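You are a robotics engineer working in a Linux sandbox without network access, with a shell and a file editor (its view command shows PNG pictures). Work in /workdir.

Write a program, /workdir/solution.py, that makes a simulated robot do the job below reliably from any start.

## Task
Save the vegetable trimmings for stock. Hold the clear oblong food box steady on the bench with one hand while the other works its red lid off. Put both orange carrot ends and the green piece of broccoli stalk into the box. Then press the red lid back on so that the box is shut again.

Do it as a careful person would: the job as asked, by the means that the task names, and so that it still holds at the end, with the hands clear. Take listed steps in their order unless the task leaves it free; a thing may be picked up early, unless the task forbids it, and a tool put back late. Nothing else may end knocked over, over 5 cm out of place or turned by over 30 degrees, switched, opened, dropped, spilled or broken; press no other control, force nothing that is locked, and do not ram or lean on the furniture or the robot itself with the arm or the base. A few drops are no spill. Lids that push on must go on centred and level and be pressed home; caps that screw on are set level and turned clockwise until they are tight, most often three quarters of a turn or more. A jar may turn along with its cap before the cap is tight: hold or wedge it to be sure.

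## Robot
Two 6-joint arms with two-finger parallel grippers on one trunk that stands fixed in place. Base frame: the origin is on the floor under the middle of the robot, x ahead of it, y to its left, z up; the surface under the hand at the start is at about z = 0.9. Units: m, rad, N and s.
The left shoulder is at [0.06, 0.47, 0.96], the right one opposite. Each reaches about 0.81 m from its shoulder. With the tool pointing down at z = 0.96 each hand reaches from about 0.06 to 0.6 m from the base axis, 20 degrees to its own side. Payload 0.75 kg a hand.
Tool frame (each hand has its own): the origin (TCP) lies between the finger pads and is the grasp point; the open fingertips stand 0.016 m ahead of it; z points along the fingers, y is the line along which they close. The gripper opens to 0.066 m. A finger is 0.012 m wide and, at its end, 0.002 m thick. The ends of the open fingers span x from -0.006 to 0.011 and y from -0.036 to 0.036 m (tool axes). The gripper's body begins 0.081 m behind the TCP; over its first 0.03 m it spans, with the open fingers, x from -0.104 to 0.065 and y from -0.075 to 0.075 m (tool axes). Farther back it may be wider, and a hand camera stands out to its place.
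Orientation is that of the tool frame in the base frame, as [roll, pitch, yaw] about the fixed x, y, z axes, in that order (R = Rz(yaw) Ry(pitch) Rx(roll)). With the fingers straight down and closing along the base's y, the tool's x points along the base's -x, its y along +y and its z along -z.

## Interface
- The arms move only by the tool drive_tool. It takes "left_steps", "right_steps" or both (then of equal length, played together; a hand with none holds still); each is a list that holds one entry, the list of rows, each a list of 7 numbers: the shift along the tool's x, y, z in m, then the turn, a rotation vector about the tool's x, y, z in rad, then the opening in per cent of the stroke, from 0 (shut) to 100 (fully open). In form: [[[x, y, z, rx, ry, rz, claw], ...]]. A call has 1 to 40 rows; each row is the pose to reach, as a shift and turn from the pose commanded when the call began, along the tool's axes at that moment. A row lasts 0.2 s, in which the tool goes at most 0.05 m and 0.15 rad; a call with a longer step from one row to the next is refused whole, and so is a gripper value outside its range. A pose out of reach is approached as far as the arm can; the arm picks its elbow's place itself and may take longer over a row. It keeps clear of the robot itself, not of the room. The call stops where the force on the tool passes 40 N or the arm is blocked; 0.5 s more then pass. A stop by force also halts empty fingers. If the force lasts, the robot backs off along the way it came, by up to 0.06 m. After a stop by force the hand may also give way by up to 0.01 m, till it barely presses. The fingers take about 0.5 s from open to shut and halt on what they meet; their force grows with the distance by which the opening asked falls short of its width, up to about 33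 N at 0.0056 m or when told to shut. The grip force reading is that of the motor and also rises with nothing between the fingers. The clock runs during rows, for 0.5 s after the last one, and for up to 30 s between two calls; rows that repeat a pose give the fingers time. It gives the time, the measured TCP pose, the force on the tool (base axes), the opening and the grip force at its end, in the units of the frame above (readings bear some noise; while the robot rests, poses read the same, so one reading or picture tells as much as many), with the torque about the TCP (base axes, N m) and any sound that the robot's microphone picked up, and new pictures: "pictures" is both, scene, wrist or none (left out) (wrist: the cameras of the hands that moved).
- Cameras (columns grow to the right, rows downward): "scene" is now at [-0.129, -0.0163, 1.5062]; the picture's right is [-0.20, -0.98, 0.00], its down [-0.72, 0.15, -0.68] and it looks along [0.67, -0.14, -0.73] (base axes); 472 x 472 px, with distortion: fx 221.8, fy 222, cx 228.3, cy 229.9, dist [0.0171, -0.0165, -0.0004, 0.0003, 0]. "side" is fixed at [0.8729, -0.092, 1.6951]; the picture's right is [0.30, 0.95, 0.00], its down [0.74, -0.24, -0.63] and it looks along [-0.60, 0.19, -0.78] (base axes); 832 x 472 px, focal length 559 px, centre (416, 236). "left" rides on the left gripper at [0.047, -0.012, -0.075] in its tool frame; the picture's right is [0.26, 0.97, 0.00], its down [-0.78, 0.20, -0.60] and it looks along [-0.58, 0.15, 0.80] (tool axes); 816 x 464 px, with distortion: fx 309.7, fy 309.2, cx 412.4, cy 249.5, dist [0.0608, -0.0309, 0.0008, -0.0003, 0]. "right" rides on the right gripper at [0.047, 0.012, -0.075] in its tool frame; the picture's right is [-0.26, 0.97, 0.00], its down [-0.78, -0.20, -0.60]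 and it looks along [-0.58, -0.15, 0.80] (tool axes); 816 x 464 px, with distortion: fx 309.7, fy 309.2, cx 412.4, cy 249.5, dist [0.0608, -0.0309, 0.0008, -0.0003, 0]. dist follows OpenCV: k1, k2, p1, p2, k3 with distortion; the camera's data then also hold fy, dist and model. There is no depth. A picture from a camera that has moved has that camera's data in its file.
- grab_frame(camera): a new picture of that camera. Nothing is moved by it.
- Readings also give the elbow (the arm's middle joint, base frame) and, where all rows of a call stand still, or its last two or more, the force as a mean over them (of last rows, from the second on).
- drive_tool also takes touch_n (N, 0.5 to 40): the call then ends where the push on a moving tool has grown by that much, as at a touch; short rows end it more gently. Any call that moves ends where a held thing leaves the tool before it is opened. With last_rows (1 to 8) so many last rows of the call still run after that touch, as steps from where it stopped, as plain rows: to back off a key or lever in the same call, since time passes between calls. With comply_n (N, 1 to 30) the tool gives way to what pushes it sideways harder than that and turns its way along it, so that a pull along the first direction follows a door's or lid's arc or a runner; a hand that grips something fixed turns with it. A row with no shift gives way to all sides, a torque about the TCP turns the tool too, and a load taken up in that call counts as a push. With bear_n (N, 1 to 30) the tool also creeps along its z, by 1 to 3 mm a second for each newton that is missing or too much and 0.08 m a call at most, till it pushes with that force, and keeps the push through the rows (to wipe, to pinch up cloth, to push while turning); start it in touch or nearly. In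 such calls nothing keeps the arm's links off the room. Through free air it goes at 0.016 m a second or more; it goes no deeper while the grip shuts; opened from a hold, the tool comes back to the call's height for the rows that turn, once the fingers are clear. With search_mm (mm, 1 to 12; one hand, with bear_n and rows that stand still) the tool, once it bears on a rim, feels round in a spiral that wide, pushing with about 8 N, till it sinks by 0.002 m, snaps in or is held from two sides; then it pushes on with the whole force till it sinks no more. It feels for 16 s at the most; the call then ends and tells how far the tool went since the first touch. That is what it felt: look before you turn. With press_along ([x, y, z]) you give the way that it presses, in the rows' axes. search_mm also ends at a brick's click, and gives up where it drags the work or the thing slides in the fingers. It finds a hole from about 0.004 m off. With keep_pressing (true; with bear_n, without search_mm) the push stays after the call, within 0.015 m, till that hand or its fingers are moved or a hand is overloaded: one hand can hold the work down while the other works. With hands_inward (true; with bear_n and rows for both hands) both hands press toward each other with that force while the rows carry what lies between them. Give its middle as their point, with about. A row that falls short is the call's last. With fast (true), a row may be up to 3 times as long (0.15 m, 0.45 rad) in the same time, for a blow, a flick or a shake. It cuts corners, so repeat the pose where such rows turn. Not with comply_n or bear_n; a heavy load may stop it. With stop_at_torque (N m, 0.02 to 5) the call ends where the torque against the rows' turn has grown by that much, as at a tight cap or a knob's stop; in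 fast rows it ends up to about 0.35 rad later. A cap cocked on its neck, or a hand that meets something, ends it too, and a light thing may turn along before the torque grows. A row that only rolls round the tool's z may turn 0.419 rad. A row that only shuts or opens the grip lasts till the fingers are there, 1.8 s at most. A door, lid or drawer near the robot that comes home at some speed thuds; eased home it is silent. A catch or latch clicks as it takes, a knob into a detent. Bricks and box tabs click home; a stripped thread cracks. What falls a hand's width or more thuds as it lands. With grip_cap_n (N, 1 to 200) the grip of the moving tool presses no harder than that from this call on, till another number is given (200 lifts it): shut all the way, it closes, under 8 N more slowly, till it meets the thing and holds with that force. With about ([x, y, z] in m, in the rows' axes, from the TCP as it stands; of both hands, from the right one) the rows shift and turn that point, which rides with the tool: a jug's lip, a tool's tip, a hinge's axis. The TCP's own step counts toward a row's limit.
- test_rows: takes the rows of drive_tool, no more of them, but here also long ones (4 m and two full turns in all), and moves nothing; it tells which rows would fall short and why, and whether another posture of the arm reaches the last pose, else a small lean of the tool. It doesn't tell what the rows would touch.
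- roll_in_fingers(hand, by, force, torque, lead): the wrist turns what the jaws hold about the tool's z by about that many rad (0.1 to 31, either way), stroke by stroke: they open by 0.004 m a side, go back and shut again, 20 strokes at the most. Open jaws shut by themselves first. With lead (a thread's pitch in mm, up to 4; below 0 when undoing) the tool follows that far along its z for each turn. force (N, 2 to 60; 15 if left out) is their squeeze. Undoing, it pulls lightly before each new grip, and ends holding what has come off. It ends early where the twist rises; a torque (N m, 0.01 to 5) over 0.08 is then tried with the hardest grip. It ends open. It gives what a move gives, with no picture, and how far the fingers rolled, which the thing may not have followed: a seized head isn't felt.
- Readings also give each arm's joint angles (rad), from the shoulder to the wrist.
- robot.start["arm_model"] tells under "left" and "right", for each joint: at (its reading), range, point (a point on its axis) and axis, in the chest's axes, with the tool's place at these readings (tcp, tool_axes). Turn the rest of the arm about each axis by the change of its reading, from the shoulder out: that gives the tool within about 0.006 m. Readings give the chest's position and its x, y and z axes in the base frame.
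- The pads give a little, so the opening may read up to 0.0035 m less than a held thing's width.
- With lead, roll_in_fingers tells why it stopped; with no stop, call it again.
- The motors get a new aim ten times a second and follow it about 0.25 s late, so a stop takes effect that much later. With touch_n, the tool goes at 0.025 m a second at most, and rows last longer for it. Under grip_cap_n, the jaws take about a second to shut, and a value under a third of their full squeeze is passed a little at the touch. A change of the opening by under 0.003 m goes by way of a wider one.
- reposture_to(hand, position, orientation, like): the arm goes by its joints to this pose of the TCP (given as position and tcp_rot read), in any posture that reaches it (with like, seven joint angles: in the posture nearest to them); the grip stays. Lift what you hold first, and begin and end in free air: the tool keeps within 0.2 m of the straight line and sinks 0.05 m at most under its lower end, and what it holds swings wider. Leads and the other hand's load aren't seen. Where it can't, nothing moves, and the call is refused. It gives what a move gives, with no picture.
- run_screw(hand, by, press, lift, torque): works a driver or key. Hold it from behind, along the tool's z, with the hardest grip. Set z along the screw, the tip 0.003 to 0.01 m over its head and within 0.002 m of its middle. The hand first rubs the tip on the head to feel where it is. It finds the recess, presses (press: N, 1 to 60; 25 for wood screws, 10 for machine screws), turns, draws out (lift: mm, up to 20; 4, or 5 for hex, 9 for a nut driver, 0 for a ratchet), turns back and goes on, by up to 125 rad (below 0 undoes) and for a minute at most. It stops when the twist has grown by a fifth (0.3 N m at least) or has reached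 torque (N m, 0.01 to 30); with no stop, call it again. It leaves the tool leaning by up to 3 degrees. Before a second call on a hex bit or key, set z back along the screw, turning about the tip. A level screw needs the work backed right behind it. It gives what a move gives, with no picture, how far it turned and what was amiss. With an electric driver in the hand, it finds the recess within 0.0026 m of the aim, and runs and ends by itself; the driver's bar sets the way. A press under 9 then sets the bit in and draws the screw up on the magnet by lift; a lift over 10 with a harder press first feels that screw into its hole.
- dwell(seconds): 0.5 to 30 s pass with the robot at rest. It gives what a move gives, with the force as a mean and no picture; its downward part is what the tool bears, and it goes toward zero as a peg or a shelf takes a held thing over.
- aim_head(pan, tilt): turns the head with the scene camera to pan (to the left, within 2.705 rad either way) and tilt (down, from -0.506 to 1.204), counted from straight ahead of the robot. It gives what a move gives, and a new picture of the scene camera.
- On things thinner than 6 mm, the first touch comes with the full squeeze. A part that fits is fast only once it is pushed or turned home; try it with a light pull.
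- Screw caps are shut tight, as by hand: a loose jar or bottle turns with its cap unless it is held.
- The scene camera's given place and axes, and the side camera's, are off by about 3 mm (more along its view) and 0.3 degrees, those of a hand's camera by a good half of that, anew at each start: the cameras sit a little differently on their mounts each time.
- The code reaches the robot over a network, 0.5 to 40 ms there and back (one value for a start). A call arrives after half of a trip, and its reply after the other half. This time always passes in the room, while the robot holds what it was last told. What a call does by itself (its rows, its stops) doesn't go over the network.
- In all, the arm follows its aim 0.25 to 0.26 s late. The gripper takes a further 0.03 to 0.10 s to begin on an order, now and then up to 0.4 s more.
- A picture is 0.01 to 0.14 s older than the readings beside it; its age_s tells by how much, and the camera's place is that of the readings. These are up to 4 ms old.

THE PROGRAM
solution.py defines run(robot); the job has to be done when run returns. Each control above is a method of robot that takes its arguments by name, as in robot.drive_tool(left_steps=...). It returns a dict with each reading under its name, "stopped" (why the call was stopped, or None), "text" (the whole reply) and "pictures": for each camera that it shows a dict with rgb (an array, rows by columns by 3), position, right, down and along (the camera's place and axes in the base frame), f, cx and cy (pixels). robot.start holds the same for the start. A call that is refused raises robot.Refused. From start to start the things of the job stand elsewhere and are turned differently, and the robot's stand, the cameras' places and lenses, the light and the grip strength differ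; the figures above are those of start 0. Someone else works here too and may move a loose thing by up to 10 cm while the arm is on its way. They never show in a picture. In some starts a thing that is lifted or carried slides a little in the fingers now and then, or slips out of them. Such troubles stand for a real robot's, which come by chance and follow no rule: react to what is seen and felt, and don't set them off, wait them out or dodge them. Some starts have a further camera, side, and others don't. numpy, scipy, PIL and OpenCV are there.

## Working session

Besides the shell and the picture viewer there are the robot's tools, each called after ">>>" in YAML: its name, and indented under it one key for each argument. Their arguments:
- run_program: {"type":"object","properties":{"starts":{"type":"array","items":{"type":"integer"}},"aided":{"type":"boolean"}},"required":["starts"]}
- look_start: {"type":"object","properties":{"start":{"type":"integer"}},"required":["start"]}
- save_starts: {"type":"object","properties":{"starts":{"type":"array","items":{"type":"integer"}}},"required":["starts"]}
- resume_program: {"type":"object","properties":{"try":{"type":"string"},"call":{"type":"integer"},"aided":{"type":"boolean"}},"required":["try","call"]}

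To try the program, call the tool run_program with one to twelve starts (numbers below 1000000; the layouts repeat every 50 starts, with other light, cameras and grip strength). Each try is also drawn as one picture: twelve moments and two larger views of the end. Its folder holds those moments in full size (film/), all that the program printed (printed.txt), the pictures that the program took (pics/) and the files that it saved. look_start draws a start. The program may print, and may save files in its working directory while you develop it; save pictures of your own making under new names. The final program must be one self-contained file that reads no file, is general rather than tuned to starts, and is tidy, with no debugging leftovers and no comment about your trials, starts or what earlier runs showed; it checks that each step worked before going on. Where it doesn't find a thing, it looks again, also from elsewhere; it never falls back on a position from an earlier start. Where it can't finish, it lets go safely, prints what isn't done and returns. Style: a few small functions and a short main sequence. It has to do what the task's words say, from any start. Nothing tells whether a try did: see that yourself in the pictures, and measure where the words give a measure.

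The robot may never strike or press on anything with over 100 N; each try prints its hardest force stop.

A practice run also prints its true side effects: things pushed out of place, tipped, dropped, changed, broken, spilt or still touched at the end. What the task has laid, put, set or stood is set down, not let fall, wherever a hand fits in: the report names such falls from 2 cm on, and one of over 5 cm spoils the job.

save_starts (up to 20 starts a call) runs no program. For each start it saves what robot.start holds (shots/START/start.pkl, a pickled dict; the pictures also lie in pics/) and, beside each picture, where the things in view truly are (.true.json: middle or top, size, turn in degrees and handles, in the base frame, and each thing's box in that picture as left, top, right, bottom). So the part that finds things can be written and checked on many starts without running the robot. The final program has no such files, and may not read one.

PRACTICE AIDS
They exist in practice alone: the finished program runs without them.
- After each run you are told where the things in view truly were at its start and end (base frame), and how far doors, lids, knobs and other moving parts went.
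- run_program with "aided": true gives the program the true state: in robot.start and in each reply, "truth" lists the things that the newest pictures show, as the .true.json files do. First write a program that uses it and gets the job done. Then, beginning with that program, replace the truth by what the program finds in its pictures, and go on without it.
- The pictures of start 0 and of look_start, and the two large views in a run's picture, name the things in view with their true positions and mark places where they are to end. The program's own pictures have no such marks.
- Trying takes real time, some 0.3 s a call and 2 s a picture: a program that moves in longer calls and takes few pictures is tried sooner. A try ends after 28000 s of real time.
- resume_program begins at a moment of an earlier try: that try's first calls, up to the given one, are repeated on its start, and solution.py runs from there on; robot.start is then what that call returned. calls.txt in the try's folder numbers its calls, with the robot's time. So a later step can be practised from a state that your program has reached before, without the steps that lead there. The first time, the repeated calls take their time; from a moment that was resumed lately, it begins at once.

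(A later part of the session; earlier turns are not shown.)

```bash
cd /workdir; cat src/d_*.py src/e_*.py
```

```text
# -------------------------------------------------------------------------------------- arms

JOINTS = [0, 1, 3, 4, 5, 6]                                      # the readings of the six joints that move
ERROR_SPREAD = np.r_[np.radians([1.5, 1.5, 1.5, 4, 3, 3]), 0.008, 0.008, 0.005]     # joints, then shoulder
ELBOW, WRIST = 2, 4


def dead_band(reach):
    """How far short friction stops each joint; the shoulder's friction grows with its load."""
    return np.array([3.2, max(41 * reach, 12), 8, 2.2, 4.3, 2.4]) * 1e-3


def orientation(axes):
    return Rotation.from_matrix(np.transpose(axes)).as_matrix()


class Chain:
    """An arm's kinematics, from the joints to the fingertips."""

    def __init__(self, start, name):
        model = {key: np.array(value) for key, value in start["arm_model"][name].items()}
        chest = Pose(start["chest position"], orientation(start["chest axes"]))
        self.zero, self.points = model["at"][JOINTS], chest @ model["point"][JOINTS]
        axes = model["axis"][JOINTS] @ chest.R.T
        self.axes = axes / np.linalg.norm(axes, axis=1, keepdims=True)
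        self.tips = chest @ Pose(model["tcp"], orientation(model["tool_axes"])) @ Pose(TIP)
        self.low, self.high = model["range"][JOINTS].T + [[0.08], [-0.08]]
        self.low[[ELBOW, WRIST]] = 0.9, 0.13      # a straight elbow reads false forces, a straight wrist jerks

    def forward(self, q):
        link, axes, points = Pose(), [], []
        for axis, point, angle in zip(self.axes, self.points, q - self.zero):
            axes.append(link.R @ axis)
            points.append(link @ point)
            link = link @ Pose().moved(by=axis * angle, about=point)
        tips = link @ self.tips
        return tips, np.vstack([np.cross(axes, tips.p - points).T, np.transpose(axes)])

    def solve(self, pose, q):
        """Joint angles near q that give the pose, or None."""
        for _ in range(40):
            tips, jacobian = self.forward(q)
            miss = tips.way_to(pose)
            if np.abs(miss).max() < 2e-5:
                return q
            step = np.linalg.solve(jacobian.T @ jacobian + 1e-6 * np.eye(6), jacobian.T @ miss)
            q = q + step * min(1, 0.4 / np.abs(step).max())
        return None

    def posture(self, pose):
        """Joint angles that give the pose with the elbow up and the wrist bent down, or None."""
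        shoulder, elbow, wrist = self.points[[1, ELBOW, WRIST]]
        stretch = np.linalg.norm(pose @ (self.tips.inverse() @ wrist) - shoulder)
        if stretch > np.linalg.norm(elbow - shoulder) + np.linalg.norm(wrist - elbow) - 0.002:
            return None
        heading = np.arctan2(*(pose.p - shoulder)[1::-1])
        q = self.solve(pose, np.array([heading, 0, 1.5, 0, 1.2, 0]))
        if q is not None and q[WRIST] < 0:
            q = self.solve(pose, q * [1, 1, 1, 1, -1, 1] + [0, 0, 0, np.pi, 0, np.pi])
        return None if q is None else (q + np.pi) % (2 * np.pi) - np.pi


class Hand:
    """One arm. Its poses are true ones: errors holds what its readings have been found to be off by."""

    def __init__(self, rig, name):
        self.rig, self.name, self.chain = rig, name, Chain(rig.robot.start, name)
        self.shoulder = Pose(self.chain.points[0])
        self.errors, self.refuge = np.zeros(9), None      # refuge: where its load can be let go
        self.mount, self.mount_share = None, 0
        self.opening, self.sag, self.command = STROKE, np.zeros(6), self.read_pose()
        self.read_joints()

    def reading(self, key):
        return self.rig.reply[f"{self.name}_{key}"]

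    def read_pose(self):
        R = Rotation.from_euler("xyz", self.reading("tcp_rot")).as_matrix()
        return Pose(self.reading("position"), R) @ Pose(TIP)

    def read_joints(self):
        rounded = np.array(self.reading("joint angles"))[JOINTS]
        exact = self.chain.solve(self.read_pose(), rounded)
        self.q = rounded if exact is None else exact

    def pose_at(self, q, errors=None):
        errors = self.errors if errors is None else errors
        return self.chain.forward(q + errors[:6])[0].moved(errors[6:])

    @property
    def pose(self):
        return self.pose_at(self.q)

    @property
    def width(self):
        return self.reading("grip_width")

    def posture(self, pose):
        """The readings of the joints at a pose, or None."""
        q = self.chain.posture(pose.moved(-self.errors[6:]))
        return None if q is None else q - self.errors[:6]

    def ease(self, *poses):
        """The least room that a joint has left at these poses; below zero if one is out of reach."""
        postures = [self.posture(pose) for pose in poses]
        return min(-1 if q is None else np.minimum(q - self.chain.low, self.chain.high - q).min() for q in postures)

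    def leaning(self, pose):
        """The pose with the hand leant toward the shoulder, or away, as far as it takes to reach it."""
        axis = np.cross(pose.p - self.shoulder.p, UP)
        for angle in np.radians(sorted(range(-21, 50, 3), key=abs)):
            leant = pose.moved(by=axis / np.linalg.norm(axis) * angle)
            if self.ease(leant) > 0:
                return leant
        raise Trouble(f"the {self.name} hand cannot reach its place")

    def drive(self, poses, **options):
        """Commands these poses one after the other, in as many rows as they take."""
        steps = []
        for before, after in zip([self.command] + poses, poses):
            way = before.way_to(after)
            count = 1 + int(max(np.linalg.norm(way[:3]) / 0.042, np.linalg.norm(way[3:]) / 0.13))
            steps += before.stages_to(after, count)
        for index in range(0, len(steps), 40):
            part, tcp, claw = steps[index:index + 40], self.command @ Pose(-TIP), 100 * self.opening / STROKE
            rows = [[*Pose().way_to(tcp.inverse() @ step @ Pose(-TIP)).tolist(), claw] for step in part]
            stopped = self.rig.call("drive_tool", **{f"{self.name}_steps": [rows]}, **options)["stopped"]
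            self.command = self.read_pose() if stopped else part[-1]
            self.read_joints()
            check(not stopped, f"a move was {stopped}")

    def path_to(self, goal, step):
        """Joint angles along the straight line to goal; a wide turn goes the way of the joints."""
        start, end = self.pose, self.posture(goal)
        check(self.ease(goal) > -0.06, f"the {self.name} hand cannot reach its place")
        swing, path = end - self.q, []
        count = 1 + int(max(np.linalg.norm(goal.p - start.p) / step, np.abs(swing).max() / 0.11))
        for index, pose in enumerate(start.stages_to(goal, count), 1):
            q = self.q + swing * index / count + self.errors[:6]
            if np.abs(swing).max() > 1:
                pose = Pose(pose.p, self.chain.forward(q)[0].R)
            exact = self.chain.solve(pose.moved(-self.errors[6:]), q)
            path.append((q if exact is None else exact) - self.errors[:6])
        return path

    def go(self, goal, step=0.03, touching=False):
        """Goes to goal, aiming past it by each joint's sag and dead band."""
        start, path, band = self.q, self.path_to(goal, step), dead_band(self.shoulder.distance(goal))
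        aimed, signs, commands = self.chain.solve(self.command, start), np.zeros(6), []
        lead = self.sag if aimed is None else aimed - start
        for before, q in zip([start] + path, path):
            turning = np.abs(q - before) > 0.0015 / len(path)
            signs = np.where(turning, np.sign(q - before), signs)
            lead = np.where(turning, self.sag + signs * band, lead)
            commands.append(self.chain.forward(q + lead)[0])
        self.drive(commands)
        if not touching:
            lag = path[-1] + lead - self.q
            self.sag = np.where((self.q - start) * signs > 0.004, lag - signs * band,
                                np.clip(self.sag, lag - band, lag + band))

    def feel_down(self, goal):
        """Goes down in short stages, and back up if something that was not seen holds the hand up."""
        start, sag = self.pose, self.sag
        for stage in start.stages_to(goal, 1 + int(abs(goal.p[2] - start.p[2]) / 0.013)):
            self.go(stage, step=0.008)
            if self.pose.p[2] > stage.p[2] + 0.008:
                self.sag = sag
                self.go(start, step=0.008, touching=True)
                raise Trouble(f"something is in the way of the {self.name} hand")

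    def shove(self, up):
        """Pulls up or presses down harder. The elbow gives way to that, so the command also moves out or in."""
        outward = (self.command.p - self.shoulder.p) * [1, 1, 0] / self.shoulder.distance(self.command)
        self.drive([self.command.moved(up * (UP + 0.4 * outward))])

    def jaws(self, opening, force=200, rows=3):
        self.opening = float(min(opening, STROKE))
        self.drive([self.command] * rows, grip_cap_n=force)

    def look(self):
        """A new view from the hand. The open fingertips in it tell how the camera truly sits."""
        view, pose = self.rig.view(self.name), self.pose
        if self.mount is None:
            self.mount = self.read_pose().inverse() @ view.pose
        view.pose = pose @ self.mount
        if self.mount_share < 0.97 and self.width > STROKE - 0.001:
            spread = [0.002] * 3 + [0.004] * 3
            fit = fit_edges(view, finger_edges, leaves_dark, pose, spread, (20, 12, 6, 3), view.pose.p)
            if fit.share > max(self.mount_share, 0.6):
                self.mount, self.mount_share = fit.pose.inverse() @ view.pose, fit.share
                view.pose = pose @ self.mount
        for side in (1, -1):
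            view.hide(pose @ np.vstack(finger_corners(side, self.width, (0, 0.03, 0.06, 0.08))))
        return view

    def learn_errors(self, sightings, lid):
        """Fits the errors to sightings (joint angles, pose from the camera) of the lid; gives the worst miss."""
        def misses(errors):
            ways = [lid.way_to(self.pose_at(q, errors) @ self.mount @ seen) for q, seen in sightings]
            return np.r_[np.ravel(ways / np.repeat([0.0012, 0.02], 3)), errors / ERROR_SPREAD]

        result = least_squares(misses, self.errors, x_scale=ERROR_SPREAD, loss="soft_l1", f_scale=2)
        self.errors = result.x
        return np.abs(result.fun[:-9]).max()

    def rise(self):
        if self.pose.p[2] < CARRY - 0.005:
            self.go(self.leaning(self.pose.at_height(CARRY)), step=0.015)

    def travel(self, goal):
        """Goes up, across and down, so that the fingers and their load pass over everything."""
        self.rise()
        if goal.p[2] < CARRY:
            self.go(self.leaning(goal.at_height(CARRY)))
        self.go(self.leaning(goal))

    def release(self):
        """Opens a little and draws the fingers back."""
        self.jaws(self.width + 0.009)
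        self.refuge = None
        if self.pose.p[2] < CARRY - 0.005:
            self.go(self.leaning(self.pose.backed(0.05)), step=0.008, touching=True)

    def rest(self):
        """Goes where it hides nothing from the head's camera."""
        home = Pose(self.shoulder.p * [0, 1, 0] + [0.28, 0, BENCH + 0.24], aim(0, 90))
        self.rise()
        self.opening = STROKE
        if np.abs(self.pose.way_to(home)).max() > 0.1:
            self.go(home, step=0.04)


class Rig:
    """The robot, and what is known of the job."""

    def __init__(self, robot):
        self.robot, self.reply = robot, robot.start
        self.left, self.right = Hand(self, "left"), Hand(self, "right")
        self.lid, self.box, self.shut = None, None, True
        self.home = None     # where the box stood at first
        self.stowed = 0      # trimmings in the box, where one may hide another

    def call(self, tool, **arguments):
        reply = getattr(self.robot, tool)(**arguments)
        self.reply = {**self.reply, **reply}
        for sound in re.findall(r"\b(pop|snap)\b", reply["text"]):
            self.shut = sound == "snap"
        return reply

    def view(self, camera):
        return View(self.call("grab_frame", camera=camera)["pictures"][camera])

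    def overview(self):
        self.right.rest()
        self.left.rest()
        return self.view("scene")


# ----------------------------------------------------------------------------------- looking

HEAD_TURNS = ((-0.2, 0.9), (0.3, 0.9), (-0.7, 0.9), (-0.2, 0.6))
LID_LOOKOUTS = {     # in the lid's frame
    "right": [Pose([0, -0.03, 0.12], aim(90, 85)), Pose([0, -0.05, 0.07], aim(90, 65)),
              Pose([0.1, 0, 0.06], aim(180, 60)), Pose([-0.03, 0, 0.1], aim(180, 90, 180)),
              Pose([-0.06, 0, 0.06], aim(180, 65, 180))],
    "left": [Pose([-0.16, 0, 0.09], aim(0, 58)), Pose([-0.14, -0.04, 0.07], aim(25, 52)),
             Pose([-0.14, 0.03, 0.06], aim(-20, 48))]}
BOX_LOOKOUT = Pose([0, -0.018, 0.115], aim(90, 88))
SEARCH_SHIFTS = ((0, 0, 0), (-0.05, -0.03, 0.05), (0.06, 0.05, 0.03), (-0.03, 0.13, 0.05), (0.06, -0.08, 0.03))


def spot_lid(rig, height=LID_SHUT, height_spread=0.001, tilt_spread=0.001):
    """Finds the lid roughly with the head's camera."""
    last, within = (Pose(), 0.7) if rig.lid is None else (rig.lid, 0.3)
    for turned in (None, *HEAD_TURNS):
        if turned:
            rig.call("aim_head", pan=turned[0], tilt=turned[1])
        lid = nearest(find_things(rig.overview(), LID, BENCH + height, height_spread, tilt_spread), last, within)
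        if lid:
            rig.lid = lid.pose
            return lid.pose
    raise Trouble("the lid is not to be seen")


def see_lid(hand, guess, tilt_spread=0.01):
    lid = fit_lid(hand.look(), guess, hand.pose.p, tilt_spread)
    check(lid, "the lid is not where it should be")
    hand.rig.lid = lid
    return lid


def find_lid(rig):
    """The exact pose of the lid, wherever it lies or leans."""
    guess = spot_lid(rig, (LID_SHUT + LID_LYING) / 2, 0.02, 0.3)
    for shift in SEARCH_SHIFTS:
        rig.right.travel((on_bench(*guess.p[:2], -90) @ Pose([0, 0, 0.15], aim(90, 88))).moved(shift))
        lid = fit_lid(rig.right.look(), guess, guess.p, 0.3)
        if lid:
            rig.lid = lid
            return lid
    raise Trouble("the lid is not to be seen from close by")


def find_box(rig):
    """Each hand looks at the lid from several sides, and learns from it where it truly is."""
    lid = spot_lid(rig)
    rig.box = on_bench(*lid.p[:2], lid.yaw_deg)
    rig.home = rig.home or rig.box
    for hand in (rig.right, rig.left):
        sightings, miss = [], 0
        for lookout in LID_LOOKOUTS[hand.name]:
            hand.travel(lid @ lookout)
            view = hand.look()
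            seen = fit_lid(view, lid, hand.pose.p, 0.06)
            if seen:
                sightings.append((hand.q, view.pose.inverse() @ seen))
                miss = hand.learn_errors(sightings, lid)
        check(len(sightings) >= len(LID_LOOKOUTS[hand.name]) - 1 and miss < 5, "the views of the lid do not agree")
        hand.rest()
    check(spot_lid(rig).distance(lid) < 0.005, "the box has been moved")


def see_box(rig):
    """Finds the box from above, open or shut, and gives the view."""
    hand = rig.right
    hand.rise()
    if not hand.refuge:
        hand.opening = STROKE
    for shift in SEARCH_SHIFTS:
        box = rig.box
        for _ in range(3):     # a new place counts once it has been seen again from right above
            hand.travel((box @ BOX_LOOKOUT).moved(shift))
            view = hand.look()
            seen = fit_lid(view, box.moved(LID_SHUT * UP), None, 0.01) if rig.shut else fit_box(view, box)
            if not seen or seen.distance(rig.box) > 0.14:
                break
            last, box, shift = box, on_bench(*seen.p[:2], seen.yaw_deg), (0, 0, 0)
            if box.distance(last) < 0.012:
                rig.box = box
                return view
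    raise Trouble("the box is not to be seen")


def slide_box(rig, place):
    """Takes the box by its front rim and slides it along the bench; gives a new view of it."""
    hand = rig.right
    pinch = Pose([0.03, -0.043, RIM + (0.002 if rig.shut else -0.009)], aim(180, 65, 180))
    hand.rise()
    hand.opening = 0.03
    hand.travel((rig.box @ pinch).backed(0.03))
    hand.go(hand.leaning(rig.box @ pinch), step=0.005, touching=True)
    hand.jaws(0, force=10, rows=7)
    check(0.002 < hand.width < 0.015, "the fingers have missed the box's rim")
    hand.go(place @ rig.box.inverse() @ hand.pose, step=0.005, touching=True)
    rig.box = place
    hand.release()
    view = see_box(rig)
    check(rig.box.distance(place) < 0.012, "the box has not followed")
    return view


def see_box_at_home(rig):
    """Finds the box, and slides it back if it has strayed."""
    rig.left.rest()
    view = see_box(rig)
    return slide_box(rig, rig.home) if rig.box.distance(rig.home) > 0.036 else view


def trimmings_in(view, box):
    found = find_things(view, CARROT, BENCH) + find_things(view, STALK, BENCH)
    return best_first((-thing.pose.distance(box), thing) for thing in found if thing.pose.distance(box) < 0.42)


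def add_missing(known, found):
    """Adds to known those of found that are new, up to the number that there is of each kind."""
    for thing in found:
        alike = [other for other in known if other.kind is thing.kind]
        if len(alike) < TRIMMINGS[thing.kind.name] and not nearest(alike, thing.pose, 0.025):
            known.append(thing)


Stock = namedtuple("Stock", "inside outside room_at")


def take_stock(rig):
    """Where all the trimmings are, and where the bench is free."""
    from_above = trimmings_in(see_box_at_home(rig), rig.box)
    overview = rig.overview()

    def in_box(thing):
        return not rig.shut and outside_by(rig.box.inverse() @ thing.pose.p, BOX.half_sides, BOX.radius) < -0.015

    known = []
    add_missing(known, filter(in_box, from_above))
    add_missing(known, trimmings_in(overview, rig.box) + from_above)
    for shift in SEARCH_SHIFTS[1:]:
        if len(known) < sum(TRIMMINGS.values()):
            rig.right.travel((rig.box @ BOX_LOOKOUT).moved(shift))
            add_missing(known, trimmings_in(rig.right.look(), rig.box))
    inside, outside = list(filter(in_box, known)), [thing for thing in known if not in_box(thing)]
    check(len(outside) + max(len(inside), rig.stowed) >= sum(TRIMMINGS.values()), "a trimming is not to be seen")
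    rig.stowed = sum(TRIMMINGS.values()) - len(outside)
    return Stock(inside, outside, bench_room(overview, rig.home))
```

```bash
cd /workdir; cat runs/072_start507/printed.txt; sed -n 255,285p runs/072_start507/calls.txt | cut -c1-330; ls runs/072_start507 runs/072_start507/pics | head -80; cat dev/trace.py
```

```text
shut_box: the lid has slipped out
let_go: a move was stopped in row 2 (right hand): the held thing left the tool; the commanded pose is now the measured one
shut_box: a move was stopped in row 13 (right hand): the held thing left the tool; the commanded pose is now the measured one
shut_box: a move was stopped in row 3 (right hand): the force on the tool passed its limit at 47 N (the readings are from after the stop); the commanded pose is now the measured one
let_go: a move was stopped in row 7 (right hand): the force on the tool passed its limit at 45 N (the readings are from after the stop); the commanded pose is now the measured one
let_go: a move was stopped in row 7 (right hand): the force on the tool passed its limit at 41 N (the readings are from after the stop); the commanded pose is now the measured one
let_go: a move was stopped in row 7 (right hand): the force on the tool passed its limit at 40 N (the readings are from after the stop); the commanded pose is now the measured one
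shut_box: the lid is not to be seen
let_go: a move was stopped in row 3 (right hand): the force on the tool passed its limit at 45 N (the readings are from after the stop); the commanded pose is now the measured one
let_go: a move was stopped in row 8 (right hand): the force on the tool passed its limit at 50 N (the readings are from after the stop); the commanded pose is now the measured one
let_go: a move was stopped in row 7 (right hand): the force on the tool passed its limit at 43 N (the readings are from after the stop); the commanded pose is now the measured one
shut_box: the lid is not to be seen
let_go: a move was stopped in row 3 (right hand): the force on the tool passed its limit at 48 N (the readings are from after the stop); the commanded pose is now the measured one
let_go: a move was stopped in row 7 (right hand): the force on the tool passed its limit at 44 N (the readings are from after the stop); the commanded pose is now the measured one
let_go: a move was stopped in row 7 (right hand): the force on the tool passed its limit at 48 N (the readings are from after the stop); the commanded pose is now the measured one
shut_box: the lid is not to be seen
let_go: a move was stopped in row 3 (right hand): the force on the tool passed its limit at 40 N (the readings are from after the stop); the commanded pose is now the measured one
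let_go: a move was stopped in row 7 (right hand): the force on the tool passed its limit at 50 N (the readings are from after the stop); the commanded pose is now the measured one
let_go: a move was stopped in row 7 (right hand): the force on the tool passed its limit at 47 N (the readings are from after the stop); the commanded pose is now the measured one
shut_box: the lid is not to be seen
let_go: a move was stopped in row 3 (right hand): the force on the tool passed its limit at 41 N (the readings are from after the stop); the commanded pose is now the measured one
let_go: a move was stopped in row 8 (right hand): the force on the tool passed its limit at 46 N (the readings are from after the stop); the commanded pose is now the measured one
let_go: a move was stopped in row 7 (right hand): the force on the tool passed its limit at 45 N (the readings are from after the stop); the commanded pose is now the measured one
shut_box: the lid is not to be seen
let_go: a move was stopped in row 3 (right hand): the force on the tool passed its limit at 48 N (the readings are from after the stop); the commanded pose is now the measured one
let_go: a move was stopped in row 7 (right hand): the force on the tool passed its limit at 45 N (the readings are from after the stop); the commanded pose is now the measured one
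let_go: a move was stopped in row 7 (right hand): the force on the tool passed its limit at 40 N (the readings are from after the stop); the commanded pose is now the measured one
Not done: press the lid on
255 396.7 s grab_frame
256 399.0 s drive_tool
257 399.1 s grab_frame
258 403.5 s drive_tool
259 403.5 s grab_frame
260 405.4 s drive_tool
261 405.4 s grab_frame
262 406.8 s drive_tool
263 406.9 s grab_frame
264 408.7 s drive_tool
265 415.7 s drive_tool
266 416.8 s drive_tool
267 417.8 s drive_tool
268 419.1 s drive_tool
269 420.9 s drive_tool
270 420.9 s grab_frame
271 424.2 s drive_tool
272 425.6 s drive_tool
273 427.2 s drive_tool
274 429.1 s drive_tool
275 430.6 s drive_tool
276 432.5 s drive_tool
277 434.1 s drive_tool
278 436.0 s drive_tool
279 437.5 s drive_tool
280 440.9 s drive_tool
281 440.9 s grab_frame
282 442.6 s aim_head
283 442.6 s grab_frame
284 444.3 s aim_head
285 444.4 s grab_frame
runs/072_start507:
calls.txt
film
film.png
pics
printed.txt
solution.py

runs/072_start507/pics:
000_left.json
000_left.png
000_right.json
000_right.png
000_scene.json
000_scene.png
000_side.json
000_side.png
003_scene.json
003_scene.png
005_right.json
005_right.png
007_right.json
007_right.png
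010_right.json
010_right.png
013_right.json
013_right.png
015_right.json
015_right.png
019_left.json
019_left.png
022_left.json
022_left.png
024_left.json
024_left.png
027_scene.json
027_scene.png
029_right.json
029_right.png
032_scene.json
032_scene.png
036_right.json
036_right.png
041_right.json
041_right.png
061_right.json
061_right.png
063_scene.json
063_scene.png
067_left.json
067_left.png
069_left.json
069_left.png
071_left.json
071_left.png
073_left.json
073_left.png
080_right.json
080_right.png
082_right.json
082_right.png
084_right.json
084_right.png
098_right.json
098_right.png
101_right.json
101_right.png
113_right.json
113_right.png
115_scene.json
115_scene.png
118_right.json
118_right.png
124_right.json
124_right.png
130_right.json
130_right.png
143_right.json
143_right.png
145_scene.json


# ---- dev tracing
import pickle as _pk, functools as _ft, time as _tm, traceback as _tb
np.set_printoptions(precision=4, suppress=True, linewidth=200)
_S = dict(calls=0, depth=0, views=[], pics=0)
def log(*a):
    with open('log.txt', 'a') as f: print('  ' * _S['depth'] + ' '.join(str(x) for x in a), file=f)
def _p(P): return '-' if P is None else '%s y%.1f t%.1f' % ((P.p * 1000).round(1), P.yaw_deg, np.degrees(np.arccos(min(1, abs(P.R[2, 2])))))
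def _fmt(x):
    if isinstance(x, Pose): return _p(x)
    if isinstance(x, Thing): return x.kind.name[:3] + ' ' + _p(x.pose)
    if isinstance(x, Stock): return 'in[%s] out[%s]' % (_fmt(x.inside), _fmt(x.outside))
    if isinstance(x, (list, tuple)): return ', '.join(_fmt(y) for y in x)
    if isinstance(x, Hand): return x.name
    if isinstance(x, (int, float, str, np.floating)): return str(round(x, 4) if isinstance(x, float) else x)
    return ''
def _wrap(name, show=True):
    f = globals()[name]
    @_ft.wraps(f)
    def g(*a, **k):
        if show: log('>', name, _fmt(a))
        _S['depth'] += show; t = _tm.process_time()
        try: r = f(*a, **k)
        except Trouble as e:
            log('!! TROUBLE', e) if not hasattr(e, 'seen') else 0; e.seen = 1; raise
        except Exception:
            log(_tb.format_exc()); raise
        finally: _S['depth'] -= show
        if r is not None or not show: log('=', name, _fmt(r), '(%.1fs)' % (_tm.process_time() - t) if _tm.process_time() - t > 2 else '')
        return r
    globals()[name] = g
for _n in 'find_box open_box fill_box shut_box let_go clear_the_way hold_box pinch_lid park_lid lay_lid_on slide_lid_home press_lid take_stock move_aside slide_box put_in_box pick carry_to take_loose_lid_off'.split():
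    if _n in globals(): _wrap(_n)
for _n in 'trimmings_in spot_lid fit_lid fit_box see_trimming plan_drop parking_place grip_on_lid is_home'.split():
    if _n in globals(): _wrap(_n, False)
_call = Rig.call
def call(self, tool, **k):
    if tool == 'drive_tool' and _S.get('scene'): k['pictures'] = 'scene'
    r = _call(self, tool, **k); _S['calls'] += 1
    extra = [l for l in r['text'].split('\n') if 'heard' in l or 'short' in l or 'reach' in l]
    if r.get('stopped') or extra: log('   [%d] **' % _S['calls'], r.get('stopped') or '', extra)
    T = r.get('truth')
    if T and r.get('pictures'):
        T = [t for t in T if t['name'] in ('lid', 'food box', 'carrot end', 'broccoli stalk')]
        s = ' | '.join('%s %s y%d t%d' % (t['name'][:3], (np.array(t['centre']) * 1000).round().astype(int), t['yaw'], t['tilt']) for t in T)
        if s != _S.get('truth'): log('   [%d] TRUE' % _S['calls'], s)
        _S['truth'] = s
    return r
Rig.call = call
_go = Hand.go
def go(self, goal, step=0.03, touching=False):
    q0 = self.q; _go(self, goal, step, touching); w = goal.way_to(self.pose)
    _S.setdefault('moves', []).append(dict(call=_S['calls'], hand=self.name, q0=q0, q=self.q, cmd=self.chain.solve(self.command, self.q), goal=self.posture(goal), step=step, touching=touching, width=self.width, tips=self.pose.p, sag=self.sag))
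    _pk.dump(_S['moves'], open('moves.pkl', 'wb'))
    if step < 0.012 or np.abs(w[:3]).max() > 0.008: log('[%d] go' % _S['calls'], self.name, (goal.p * 1000).round(), 'off', (w[:3] * 1000).round(1), np.degrees(w[3:]).round(1), 'q', self.q[2:].round(2), 'w', self.width)
Hand.go = go
_jaws = Hand.jaws
def jaws(self, *a, **k):
    _jaws(self, *a, **k); log('[%d] jaws' % _S['calls'], self.name, _fmt(a), k, '->', self.width, self.reading('grip_force'))
Hand.jaws = jaws
_shove = Hand.shove
def shove(self, s):
    _shove(self, s); log('[%d] shove' % _S['calls'], _p(self.pose), self.reading('ft_force'), self.rig.left.width)
Hand.shove = shove
_learn = Hand.learn_errors
def learn(self, *a):
    m = _learn(self, *a); log('errors', self.name, np.degrees(self.errors[:6]).round(1), (self.errors[6:] * 1000).round(1), 'miss %.1f' % m, 'mount %.2f' % self.mount_share); return m
Hand.learn_errors = learn
_look = Hand.look
def look(self):
    v = _look(self); _S['views'].append(dict(call=_S['calls'], hand=self.name, cam=(v.pose.p, v.pose.R), pose=(self.pose.p, self.pose.R), width=self.width, truth=self.rig.reply.get('truth'),
        box=None if self.rig.box is None else (self.rig.box.p, self.rig.box.R), lid=None if self.rig.lid is None else (self.rig.lid.p, self.rig.lid.R), shut=self.rig.shut))
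    _pk.dump(_S['views'], open('views.pkl', 'wb')); log('[%d] look' % _S['calls'], self.name); return v
Hand.look = look

_persist = persist
def persist(rig, step, tries):
    if step is not let_go:
        H = lambda h: dict(errors=h.errors, mount=None if h.mount is None else (h.mount.p, h.mount.R), share=h.mount_share, sag=h.sag, opening=h.opening, command=(h.command.p, h.command.R))
        P = lambda p: None if p is None else (p.p, p.R)
        _pk.dump(dict(left=H(rig.left), right=H(rig.right), box=P(rig.box), lid=P(rig.lid), shut=rig.shut, stowed=rig.stowed, home=P(rig.home), start={k: rig.robot.start[k] for k in ('arm_model', 'chest position', 'chest axes')}), open('state_%s_%d.pkl' % (step.__name__, _S['calls']), 'wb'))
    return _persist(rig, step, tries)
def restore(robot, path):
    d = _pk.load(open(path, 'rb')); robot.start.update(d['start']); rig = Rig(robot)
    for h in (rig.left, rig.right):
        e = d[h.name]; h.errors, h.mount_share, h.sag, h.opening = e['errors'], e['share'], e['sag'], e['opening']
        h.mount = e['mount'] and Pose(*e['mount']); h.command = h.chain.forward(h.q + h.sag)[0]
    rig.box, rig.lid, rig.shut, rig.stowed = Pose(*d['box']), Pose(*d['lid']), d['shut'], d['stowed']
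    rig.home = Pose(*d.get('home', d['box']))
    return rig
```

```bash
cd /workdir; cat src/a_*.py src/b_*.py; cat src/f_*.py
```

```text
"""Opens the food box, puts the vegetable trimmings in and presses the lid back on.

Units are m, rad and N, or degrees where a name says so. A hand's pose is that of the point
between its fingertips. The box's frame has its origin on the bench under its middle, the lid's
in the middle of its top; x runs along them to the robot's right, y away from the robot.
"""
import re
from collections import namedtuple
from copy import copy
from itertools import product

import cv2
import numpy as np
from scipy.optimize import least_squares
from scipy.spatial.transform import Rotation

UP = np.array([0.0, 0.0, 1.0])
BENCH = 0.9
RIM = 0.061                  # heights over the bench: the open box's rim,
LID_SHUT = 0.068             # the lid's top on the box,
LID_LYING = 0.027            # and the lid's top on the bench
CARRY = BENCH + 0.105        # fingertips this high take a load over the box
STROKE = 0.066
TIP = np.array([0.0032, 0.0, 0.0166])    # the fingertips, seen from the TCP


class Trouble(Exception):
    """A step has not worked; it can be begun again."""


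def check(condition, trouble):
    if not condition:
        raise Trouble(trouble)


def first(choices, trouble):
    for choice in choices:
        return choice
    raise Trouble(trouble)


def best_first(rated):
    return [choice for _, choice in sorted(rated, key=lambda pair: -pair[0])]


# ---------------------------------------------------------------------------------- geometry

def turn(vector):
    return cv2.Rodrigues(np.asarray(vector, float))[0]


def turn_deg(x=0, y=0, z=0):
    return Rotation.from_euler("xyz", [x, y, z], degrees=True).as_matrix()


def aim(heading_deg, slope_deg, roll_deg=0):
    """Orientation of fingers that point along a heading and down; unrolled, the camera is below."""
    return turn_deg(y=90 + slope_deg, z=heading_deg) @ turn_deg(z=roll_deg)


class Pose:
    """A position p and an orientation R; @ applies it to another pose or to points."""

    def __init__(self, p=(0, 0, 0), R=np.eye(3)):
        self.p, self.R = np.array(p, float), R

    def __matmul__(self, other):
        if isinstance(other, Pose):
            return Pose(self @ other.p, self.R @ other.R)
        return np.asarray(other, float) @ self.R.T + self.p

    def inverse(self):
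        return Pose(-self.p @ self.R, self.R.T)

    def moved(self, shift=(0, 0, 0), by=(0, 0, 0), about=None):
        """Shifted, and turned by a rotation vector about a point, in the base's axes."""
        about, R = self.p if about is None else about, turn(by)
        return Pose(about + shift + R @ (self.p - about), R @ self.R)

    def backed(self, distance):
        return self @ Pose(-distance * UP)

    def at_height(self, z):
        return Pose([*self.p[:2], z], self.R)

    def way_to(self, other):
        return np.r_[other.p - self.p, Rotation.from_matrix(other.R @ self.R.T).as_rotvec()]

    def stages_to(self, other, count):
        """So many evenly spaced poses, of which the last is the other one."""
        way = self.way_to(other)
        return [self.moved(*np.split(way * (index + 1) / count, 2)) for index in range(count)]

    def distance(self, other):
        """Measured along the bench."""
        return np.linalg.norm(other.p[:2] - self.p[:2])

    @property
    def yaw_deg(self):
        return np.degrees(np.arctan2(self.R[1, 0], self.R[0, 0]))


def on_bench(x, y, yaw_deg=0):
    return Pose([x, y, BENCH], turn_deg(z=yaw_deg))


def oblong(a, b, radius, z=0.0, count=120):
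    """Evenly spaced points round a rounded rectangle of half sides a and b, and their normals."""
    angle = np.radians(np.r_[np.add.outer([0, 90, 180, 270], np.linspace(0, 90, 31)).ravel(), 360])
    sx, sy = np.repeat([(1, 1), (-1, 1), (-1, -1), (1, -1), (1, 1)], [31, 31, 31, 31, 1], axis=0).T
    x, y = sx * (a - radius) + radius * np.cos(angle), sy * (b - radius) + radius * np.sin(angle)
    run = np.r_[0, np.cumsum(np.hypot(np.diff(x), np.diff(y)))]
    x, y, angle = (np.interp((np.arange(count) + 0.5) / count * run[-1], run, v) for v in (x, y, angle))
    return np.column_stack([x, y, 0 * x + z]), np.column_stack([np.cos(angle), np.sin(angle), 0 * x])


def solid(*rings):
    return np.vstack([oblong(*ring, count=36)[0] for ring in rings])


# ------------------------------------------------------------------------------------ shapes

Colour = namedtuple("Colour", "hues_deg saturation chroma")     # the least saturation; chroma at its most vivid
Kind = namedtuple("Kind", "name colour half_sides radius points")
Thing = namedtuple("Thing", "kind pose")

CARROT = Kind("carrot end", Colour((12, 42), 0.25, 70), (.016, .016), .016,
              solid((.016, .016, .016, 0), (.015, .015, .015, .0115), (.006, .006, .006, .017)))
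STALK = Kind("broccoli stalk", Colour((58, 110), 0.2, 33), (.0225, .011), .003,
             solid((.0197, .0082, .002, 0), (.0225, .011, .004, .003), (.0225, .011, .004, .015),
                   (.0197, .0082, .002, .018)))
LID = Kind("lid", Colour((-25, 11), 0.33, 50), (.085, .0493), .031,
           solid((.083, .047, .029, 0), (.085, .0493, .031, -.002), (.085, .0493, .031, -.017),
                 (.085, .025, .001, -LID_LYING)))
BOX = Kind("box", None, (.085, .0493), .02, solid((.071, .036, .018, 0), (.085, .0493, .031, LID_SHUT)))
TRIMMINGS = {CARROT.name: 2, STALK.name: 1}
BOX_RINGS = (.081, .045, .027, RIM), (.0755, .0395, .0215, RIM), (.069, .033, .017, .002)


def outside_by(local, half_sides, radius):
    """How far points lie outside a rounded rectangle, seen from above; below zero inside it."""
    over = np.abs(local[..., :2]) - half_sides + radius
    return np.linalg.norm(np.maximum(over, 0), axis=-1) + np.minimum(over.max(-1), 0) - radius


def gap(things, points):
    """The least distance of the points from the upright prisms round the things."""
    gaps = [1.0]
    for kind, pose in things:
        local = pose.inverse() @ points
        over = local[..., 2] - kind.points[:, 2].max()
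        gaps.append(np.maximum(outside_by(local, kind.half_sides, kind.radius), over).min())
    return min(gaps)


def wall_room(box, points):
    """How far the points that are lower than the box's rim stay from its sloping walls."""
    local = box.inverse() @ points
    local = local[local[:, 2] < RIM + 0.004]
    return (0.1 * local[:, 2] - outside_by(local, BOX_RINGS[2][:2], BOX_RINGS[2][2])).min()


def finger_corners(side, opening, depths):
    """A finger's four long edges at these depths behind its tip, in the hand's frame."""
    d = np.asarray(depths)[:, None]
    y = side * (opening / 2 + 0.0002)
    return [[x, y + side * out, 0] + d * [flare, side * spread, -1]
            for (x, flare), (out, spread) in product(((.0049, .205), (-.0048, -.361)), ((.003, .415), (0, .099)))]


def hand_points(opening):
    """Points on the fingers, on the front of the gripper's body and on its cameras."""
    depths = np.linspace(0, 0.08, 17)
    fingers = [edge for side in (1, -1) for edge in finger_corners(side, opening, depths)]
    rail = list(product((-.035, .03), np.linspace(-.075, .075, 9), [-.097]))
    cameras = list(product(np.linspace(-.107, .062, 10), (-.03, -.01, .01, .03), (-.097, -.12)))
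    return np.vstack(fingers + [rail, cameras])


def edge_arrays(edges):
    return np.array(edges, float).transpose(1, 0, 2)


def finger_edges(eye):
    """Like every edge model: points, tangents and outward ways of the outline seen from eye."""
    edges = []
    for side in (1, -1):
        near, _, _, far = finger_corners(side, STROKE, np.linspace(0.002, 0.03, 15))
        edges += [(p, near[1] - near[0], [1, 0, 0]) for p in near]
        edges += [(p, far[1] - far[0], [0, -side, 0]) for p in far]
        edges += [([x, side * 0.0332, 0], [1, 0, 0], [0, -side, 0]) for x in np.linspace(-.0032, .0033, 8)]
    return edge_arrays(edges)


def box_edges(eye):
    rings = [oblong(*ring, count=70) for ring in BOX_RINGS]
    return edge_arrays([(p, np.cross(UP, n), n) for points, normals in rings for p, n in zip(points, normals)])


def tab_edges(eye, end):
    outer, inner, half = end * 0.0847, end * 0.0835, 0.0252
    x = outer if eye[2] > -0.026 else inner
    edges = [([x, y, -LID_LYING], [0, 1, 0], -UP) for y in np.linspace(-0.9, 0.9, 14) * half]
    return edges + [([inner if y * eye[1] > half else outer, y * half, z - LID_LYING], UP, [0, y, 0])
                    for y in (1, -1) for z in (.0015, .003, .0045, .006)]


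def lid_edges(eye):
    skirt, bevel_down, bevel_in = 0.017, 0.0018, 0.0024
    ring, normals = oblong(*LID.half_sides, LID.radius)
    tangents, facing = np.cross(UP, normals), ((eye - ring) * normals).sum(1)
    side_seen, top_seen = facing > 0, eye[2] > 0
    bevel_seen = facing * bevel_down + (eye[2] + bevel_down) * bevel_in > 0
    hem, edges = side_seen & (eye[2] > -skirt), []
    if abs(eye[0]) > 0.088:
        end = np.sign(eye[0])
        hem &= (end * ring[:, 0] < 0.07) | (np.abs(ring[:, 1]) > 0.029)
        edges += tab_edges(eye, end)
    for i in np.flatnonzero(side_seen != np.roll(side_seen, 1)):
        p = ring[i] + (ring[i - 1] - ring[i]) * facing[i] / (facing[i] - facing[i - 1])
        edges += [(p - UP * share * skirt, UP, normals[i]) for share in (.25, .45, .65, .85)]
    for points, seen in ((ring - UP * bevel_down, side_seen != bevel_seen),
                         (ring - normals * bevel_in, bevel_seen != top_seen)):
        edges += zip(points[seen], tangents[seen], normals[seen] + UP)
    return edge_arrays(edges + [(p - UP * skirt, t, -UP) for p, t in zip(ring[hem], tangents[hem])])


# ------------------------------------------------------------------------------ the trimmings

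PLAY = 0.018     # the jaws open this much wider than what they take


def free_spots(stock, footprint, wish, swings_deg=(0,)):
    """The poses at which a footprint lies on bare bench, the nearest to wish first."""
    shifts = sorted(plan_grid(np.zeros(3), 0.3, 0.015).reshape(-1, 3), key=np.linalg.norm)
    for shift, swing in product(shifts, np.radians(swings_deg)):
        spot = wish.moved(shift, swing * UP)
        points = spot @ footprint
        if stock.room_at(points).min() > 0.025 and gap(stock.outside, points) > 0.035:
            yield spot


def width_in(thing, grasp):
    return np.ptp((grasp.inverse() @ thing.kind.points)[:, 1])


def room_for(grasp, thing, obstacles):
    points = hand_points(width_in(thing, grasp) + PLAY)
    return gap(obstacles, np.vstack([(thing.pose @ grasp).backed(distance) @ points for distance in (0, 0.03)]))


def grasps_of(hand, thing, obstacles, most_tilt_deg):
    """The grasps, in the thing's frame, that the hand reaches and has room for; the most upright first."""
    ways = [range(0, 360, 15)] if thing.kind is CARROT else [(0, 180), (90, 270), (20, 160, 200, 340)]
    for headings, tilt in product(ways, range(0, most_tilt_deg + 1, 6)):
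        rated = []
        for heading, roll in product(headings, (0, 180) if tilt <= 36 else (0,)):     # rolled, a camera hangs low
            grasp = Pose(0.0095 * UP, aim(heading, 90 - tilt, roll)).backed(-0.0055)
            place = thing.pose @ grasp
            room = hand.ease(place, place.backed(0.03)) > 0.05 and room_for(grasp, thing, obstacles)
            if room > 0.004:
                rated.append((100 * min(room, 0.02) - 0.4 * abs(hand.posture(place)[-1]), grasp))
        yield from best_first(rated)


def see_trimming(hand, thing):
    view = hand.look()
    view = view.without((redness(view.rgb) > 0.15) & (view.hue < 5), 10)      # the lid may cover a part of it
    seen = nearest(find_things(view, thing.kind, BENCH, 0.002, slack=0.12), thing.pose, 0.022)
    check(seen, f"the {thing.kind.name} is not where it was")
    swing = 0 if thing.kind is CARROT else (seen.pose.yaw_deg - thing.pose.yaw_deg + 90) % 180 - 90
    height = np.clip(seen.pose.p[2], BENCH - 0.004, BENCH + 0.004)
    return Thing(thing.kind, Pose(seen.pose.p, turn_deg(z=thing.pose.yaw_deg + swing)).at_height(height))


def pick(hand, thing, grasp):
    hand.rise()
    hand.opening = width_in(thing, grasp) + PLAY
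    hand.travel((thing.pose @ grasp).backed(0.08))
    thing = see_trimming(hand, thing)
    hand.feel_down((thing.pose @ grasp).backed(0.03))
    thing = see_trimming(hand, thing)
    hand.go(thing.pose @ grasp, step=0.008)
    hand.jaws(0, force=12, rows=7)
    check(0.012 < hand.width < width_in(thing, grasp) + 0.005, f"the fingers have missed the {thing.kind.name}")
    hand.refuge = hand.pose.moved(0.001 * UP)
    hand.rise()
    check(hand.width > 0.012, f"the {thing.kind.name} has slipped out")


def carry_to(hand, place):
    hand.travel(place.moved((RIM + 0.01) * UP))
    hand.feel_down(place.moved(0.02 * UP))
    hand.go(place, step=0.005, touching=True)


def plan_drop(rig, load, inside):
    """Where in the box the right hand can let go of its load (points in its frame), clear of the rest."""
    points, rated = np.vstack([load, hand_points(rig.right.width + 0.01)]), []
    for x, lean, pitch in product(np.linspace(-0.036, 0.036, 7), range(-24, 25, 12), (0, 12)):
        place = rig.box @ Pose([x, 0, 0], turn_deg(y=lean) @ aim(90, 90 - pitch))
        place = place.moved((BENCH + 0.007 - (place @ points)[:, 2].min()) * UP)
        room = gap(inside, place @ load) if inside else abs(x)
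        while gap(inside, place @ points) < -0.002:
            place = place.moved(0.002 * UP)
        if wall_room(rig.box, place @ points) > 0.005:
            rated.append((room - place.p[2] - 0.0002 * (abs(lean) + pitch), place))
    return first((place for place in best_first(rated) if rig.right.ease(place, place.moved(RIM * UP)) > 0),
                 "the right hand cannot reach into the box")


def obstacles_round(rig, stock, thing):
    return [Thing(BOX, rig.box), Thing(LID, rig.lid)] + [other for other in stock.outside if other is not thing]


def plan_moves(rig, stock, things, keep_clear):
    """Ways to lay one of the things where the right hand can take it, and away from the points keep_clear."""
    for (hand, tilt), thing in product(((rig.right, 30), (rig.left, 48), (rig.right, 48)), things):
        obstacles = obstacles_round(rig, stock, thing)
        grasps = list(grasps_of(hand, thing, obstacles, tilt))
        for spot in free_spots(stock, thing.kind.points, thing.pose, (0, 30, -30, 60, -60, 90, -90)) if grasps else ():
            laid = Thing(thing.kind, spot)
            if gap([laid], keep_clear) > 0.025 and any(grasps_of(rig.right, laid, obstacles, 30)):
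                for grasp in grasps:
                    if hand.ease(spot @ grasp) > 0.05 and room_for(grasp, laid, obstacles) > 0.012:
                        yield hand, thing, grasp, spot


def draw_box_from(rig, things):
    """Makes room round trimmings that lie too close to the box, without taking it far from its place."""
    points = np.vstack([thing.pose @ thing.kind.points for thing in things])
    places = [rig.home @ Pose(turn_deg(z=heading) @ [0.028, 0, 0]) for heading in range(0, 360, 30)]
    place = max(places, key=lambda place: gap([Thing(BOX, place)], points))
    check(place.distance(rig.box) > 0.012, "a trimming lies where no hand can get at it")
    slide_box(rig, place)


def move_aside(rig, stock, things, keep_clear=np.zeros((1, 3))):
    plan = next(plan_moves(rig, stock, things, keep_clear), None)
    if not plan:
        return draw_box_from(rig, things)
    hand, thing, grasp, spot = plan
    if hand is rig.left:
        rig.right.rest()
    pick(hand, thing, grasp)
    carry_to(hand, (spot @ grasp).moved(0.002 * UP))
    hand.release()


def put_in_box(rig, stock, thing, grasp):
    pick(rig.right, thing, grasp)
    see_box(rig)
    check(rig.right.width > 0.012, f"the {thing.kind.name} has slipped out")
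    place = plan_drop(rig, grasp.inverse() @ thing.kind.points, stock.inside)
    carry_to(rig.right, place)
    rig.right.jaws(rig.right.width + 0.007)
    rig.right.refuge = None
    rig.stowed += 1
    rig.right.go(place.moved(RIM * UP), step=0.01, touching=True)


def fill_box(rig):
    for _ in range(9):
        stock = take_stock(rig)
        if not stock.outside:
            return
        things = sorted(stock.outside, key=lambda thing: thing.kind is STALK)
        plan = next(((thing, grasp) for thing in things
                     for grasp in grasps_of(rig.right, thing, obstacles_round(rig, stock, thing), 36)), None)
        if plan:
            put_in_box(rig, stock, *plan)
        else:
            move_aside(rig, stock, things)
    raise Trouble("the trimmings do not stay in the box")
```

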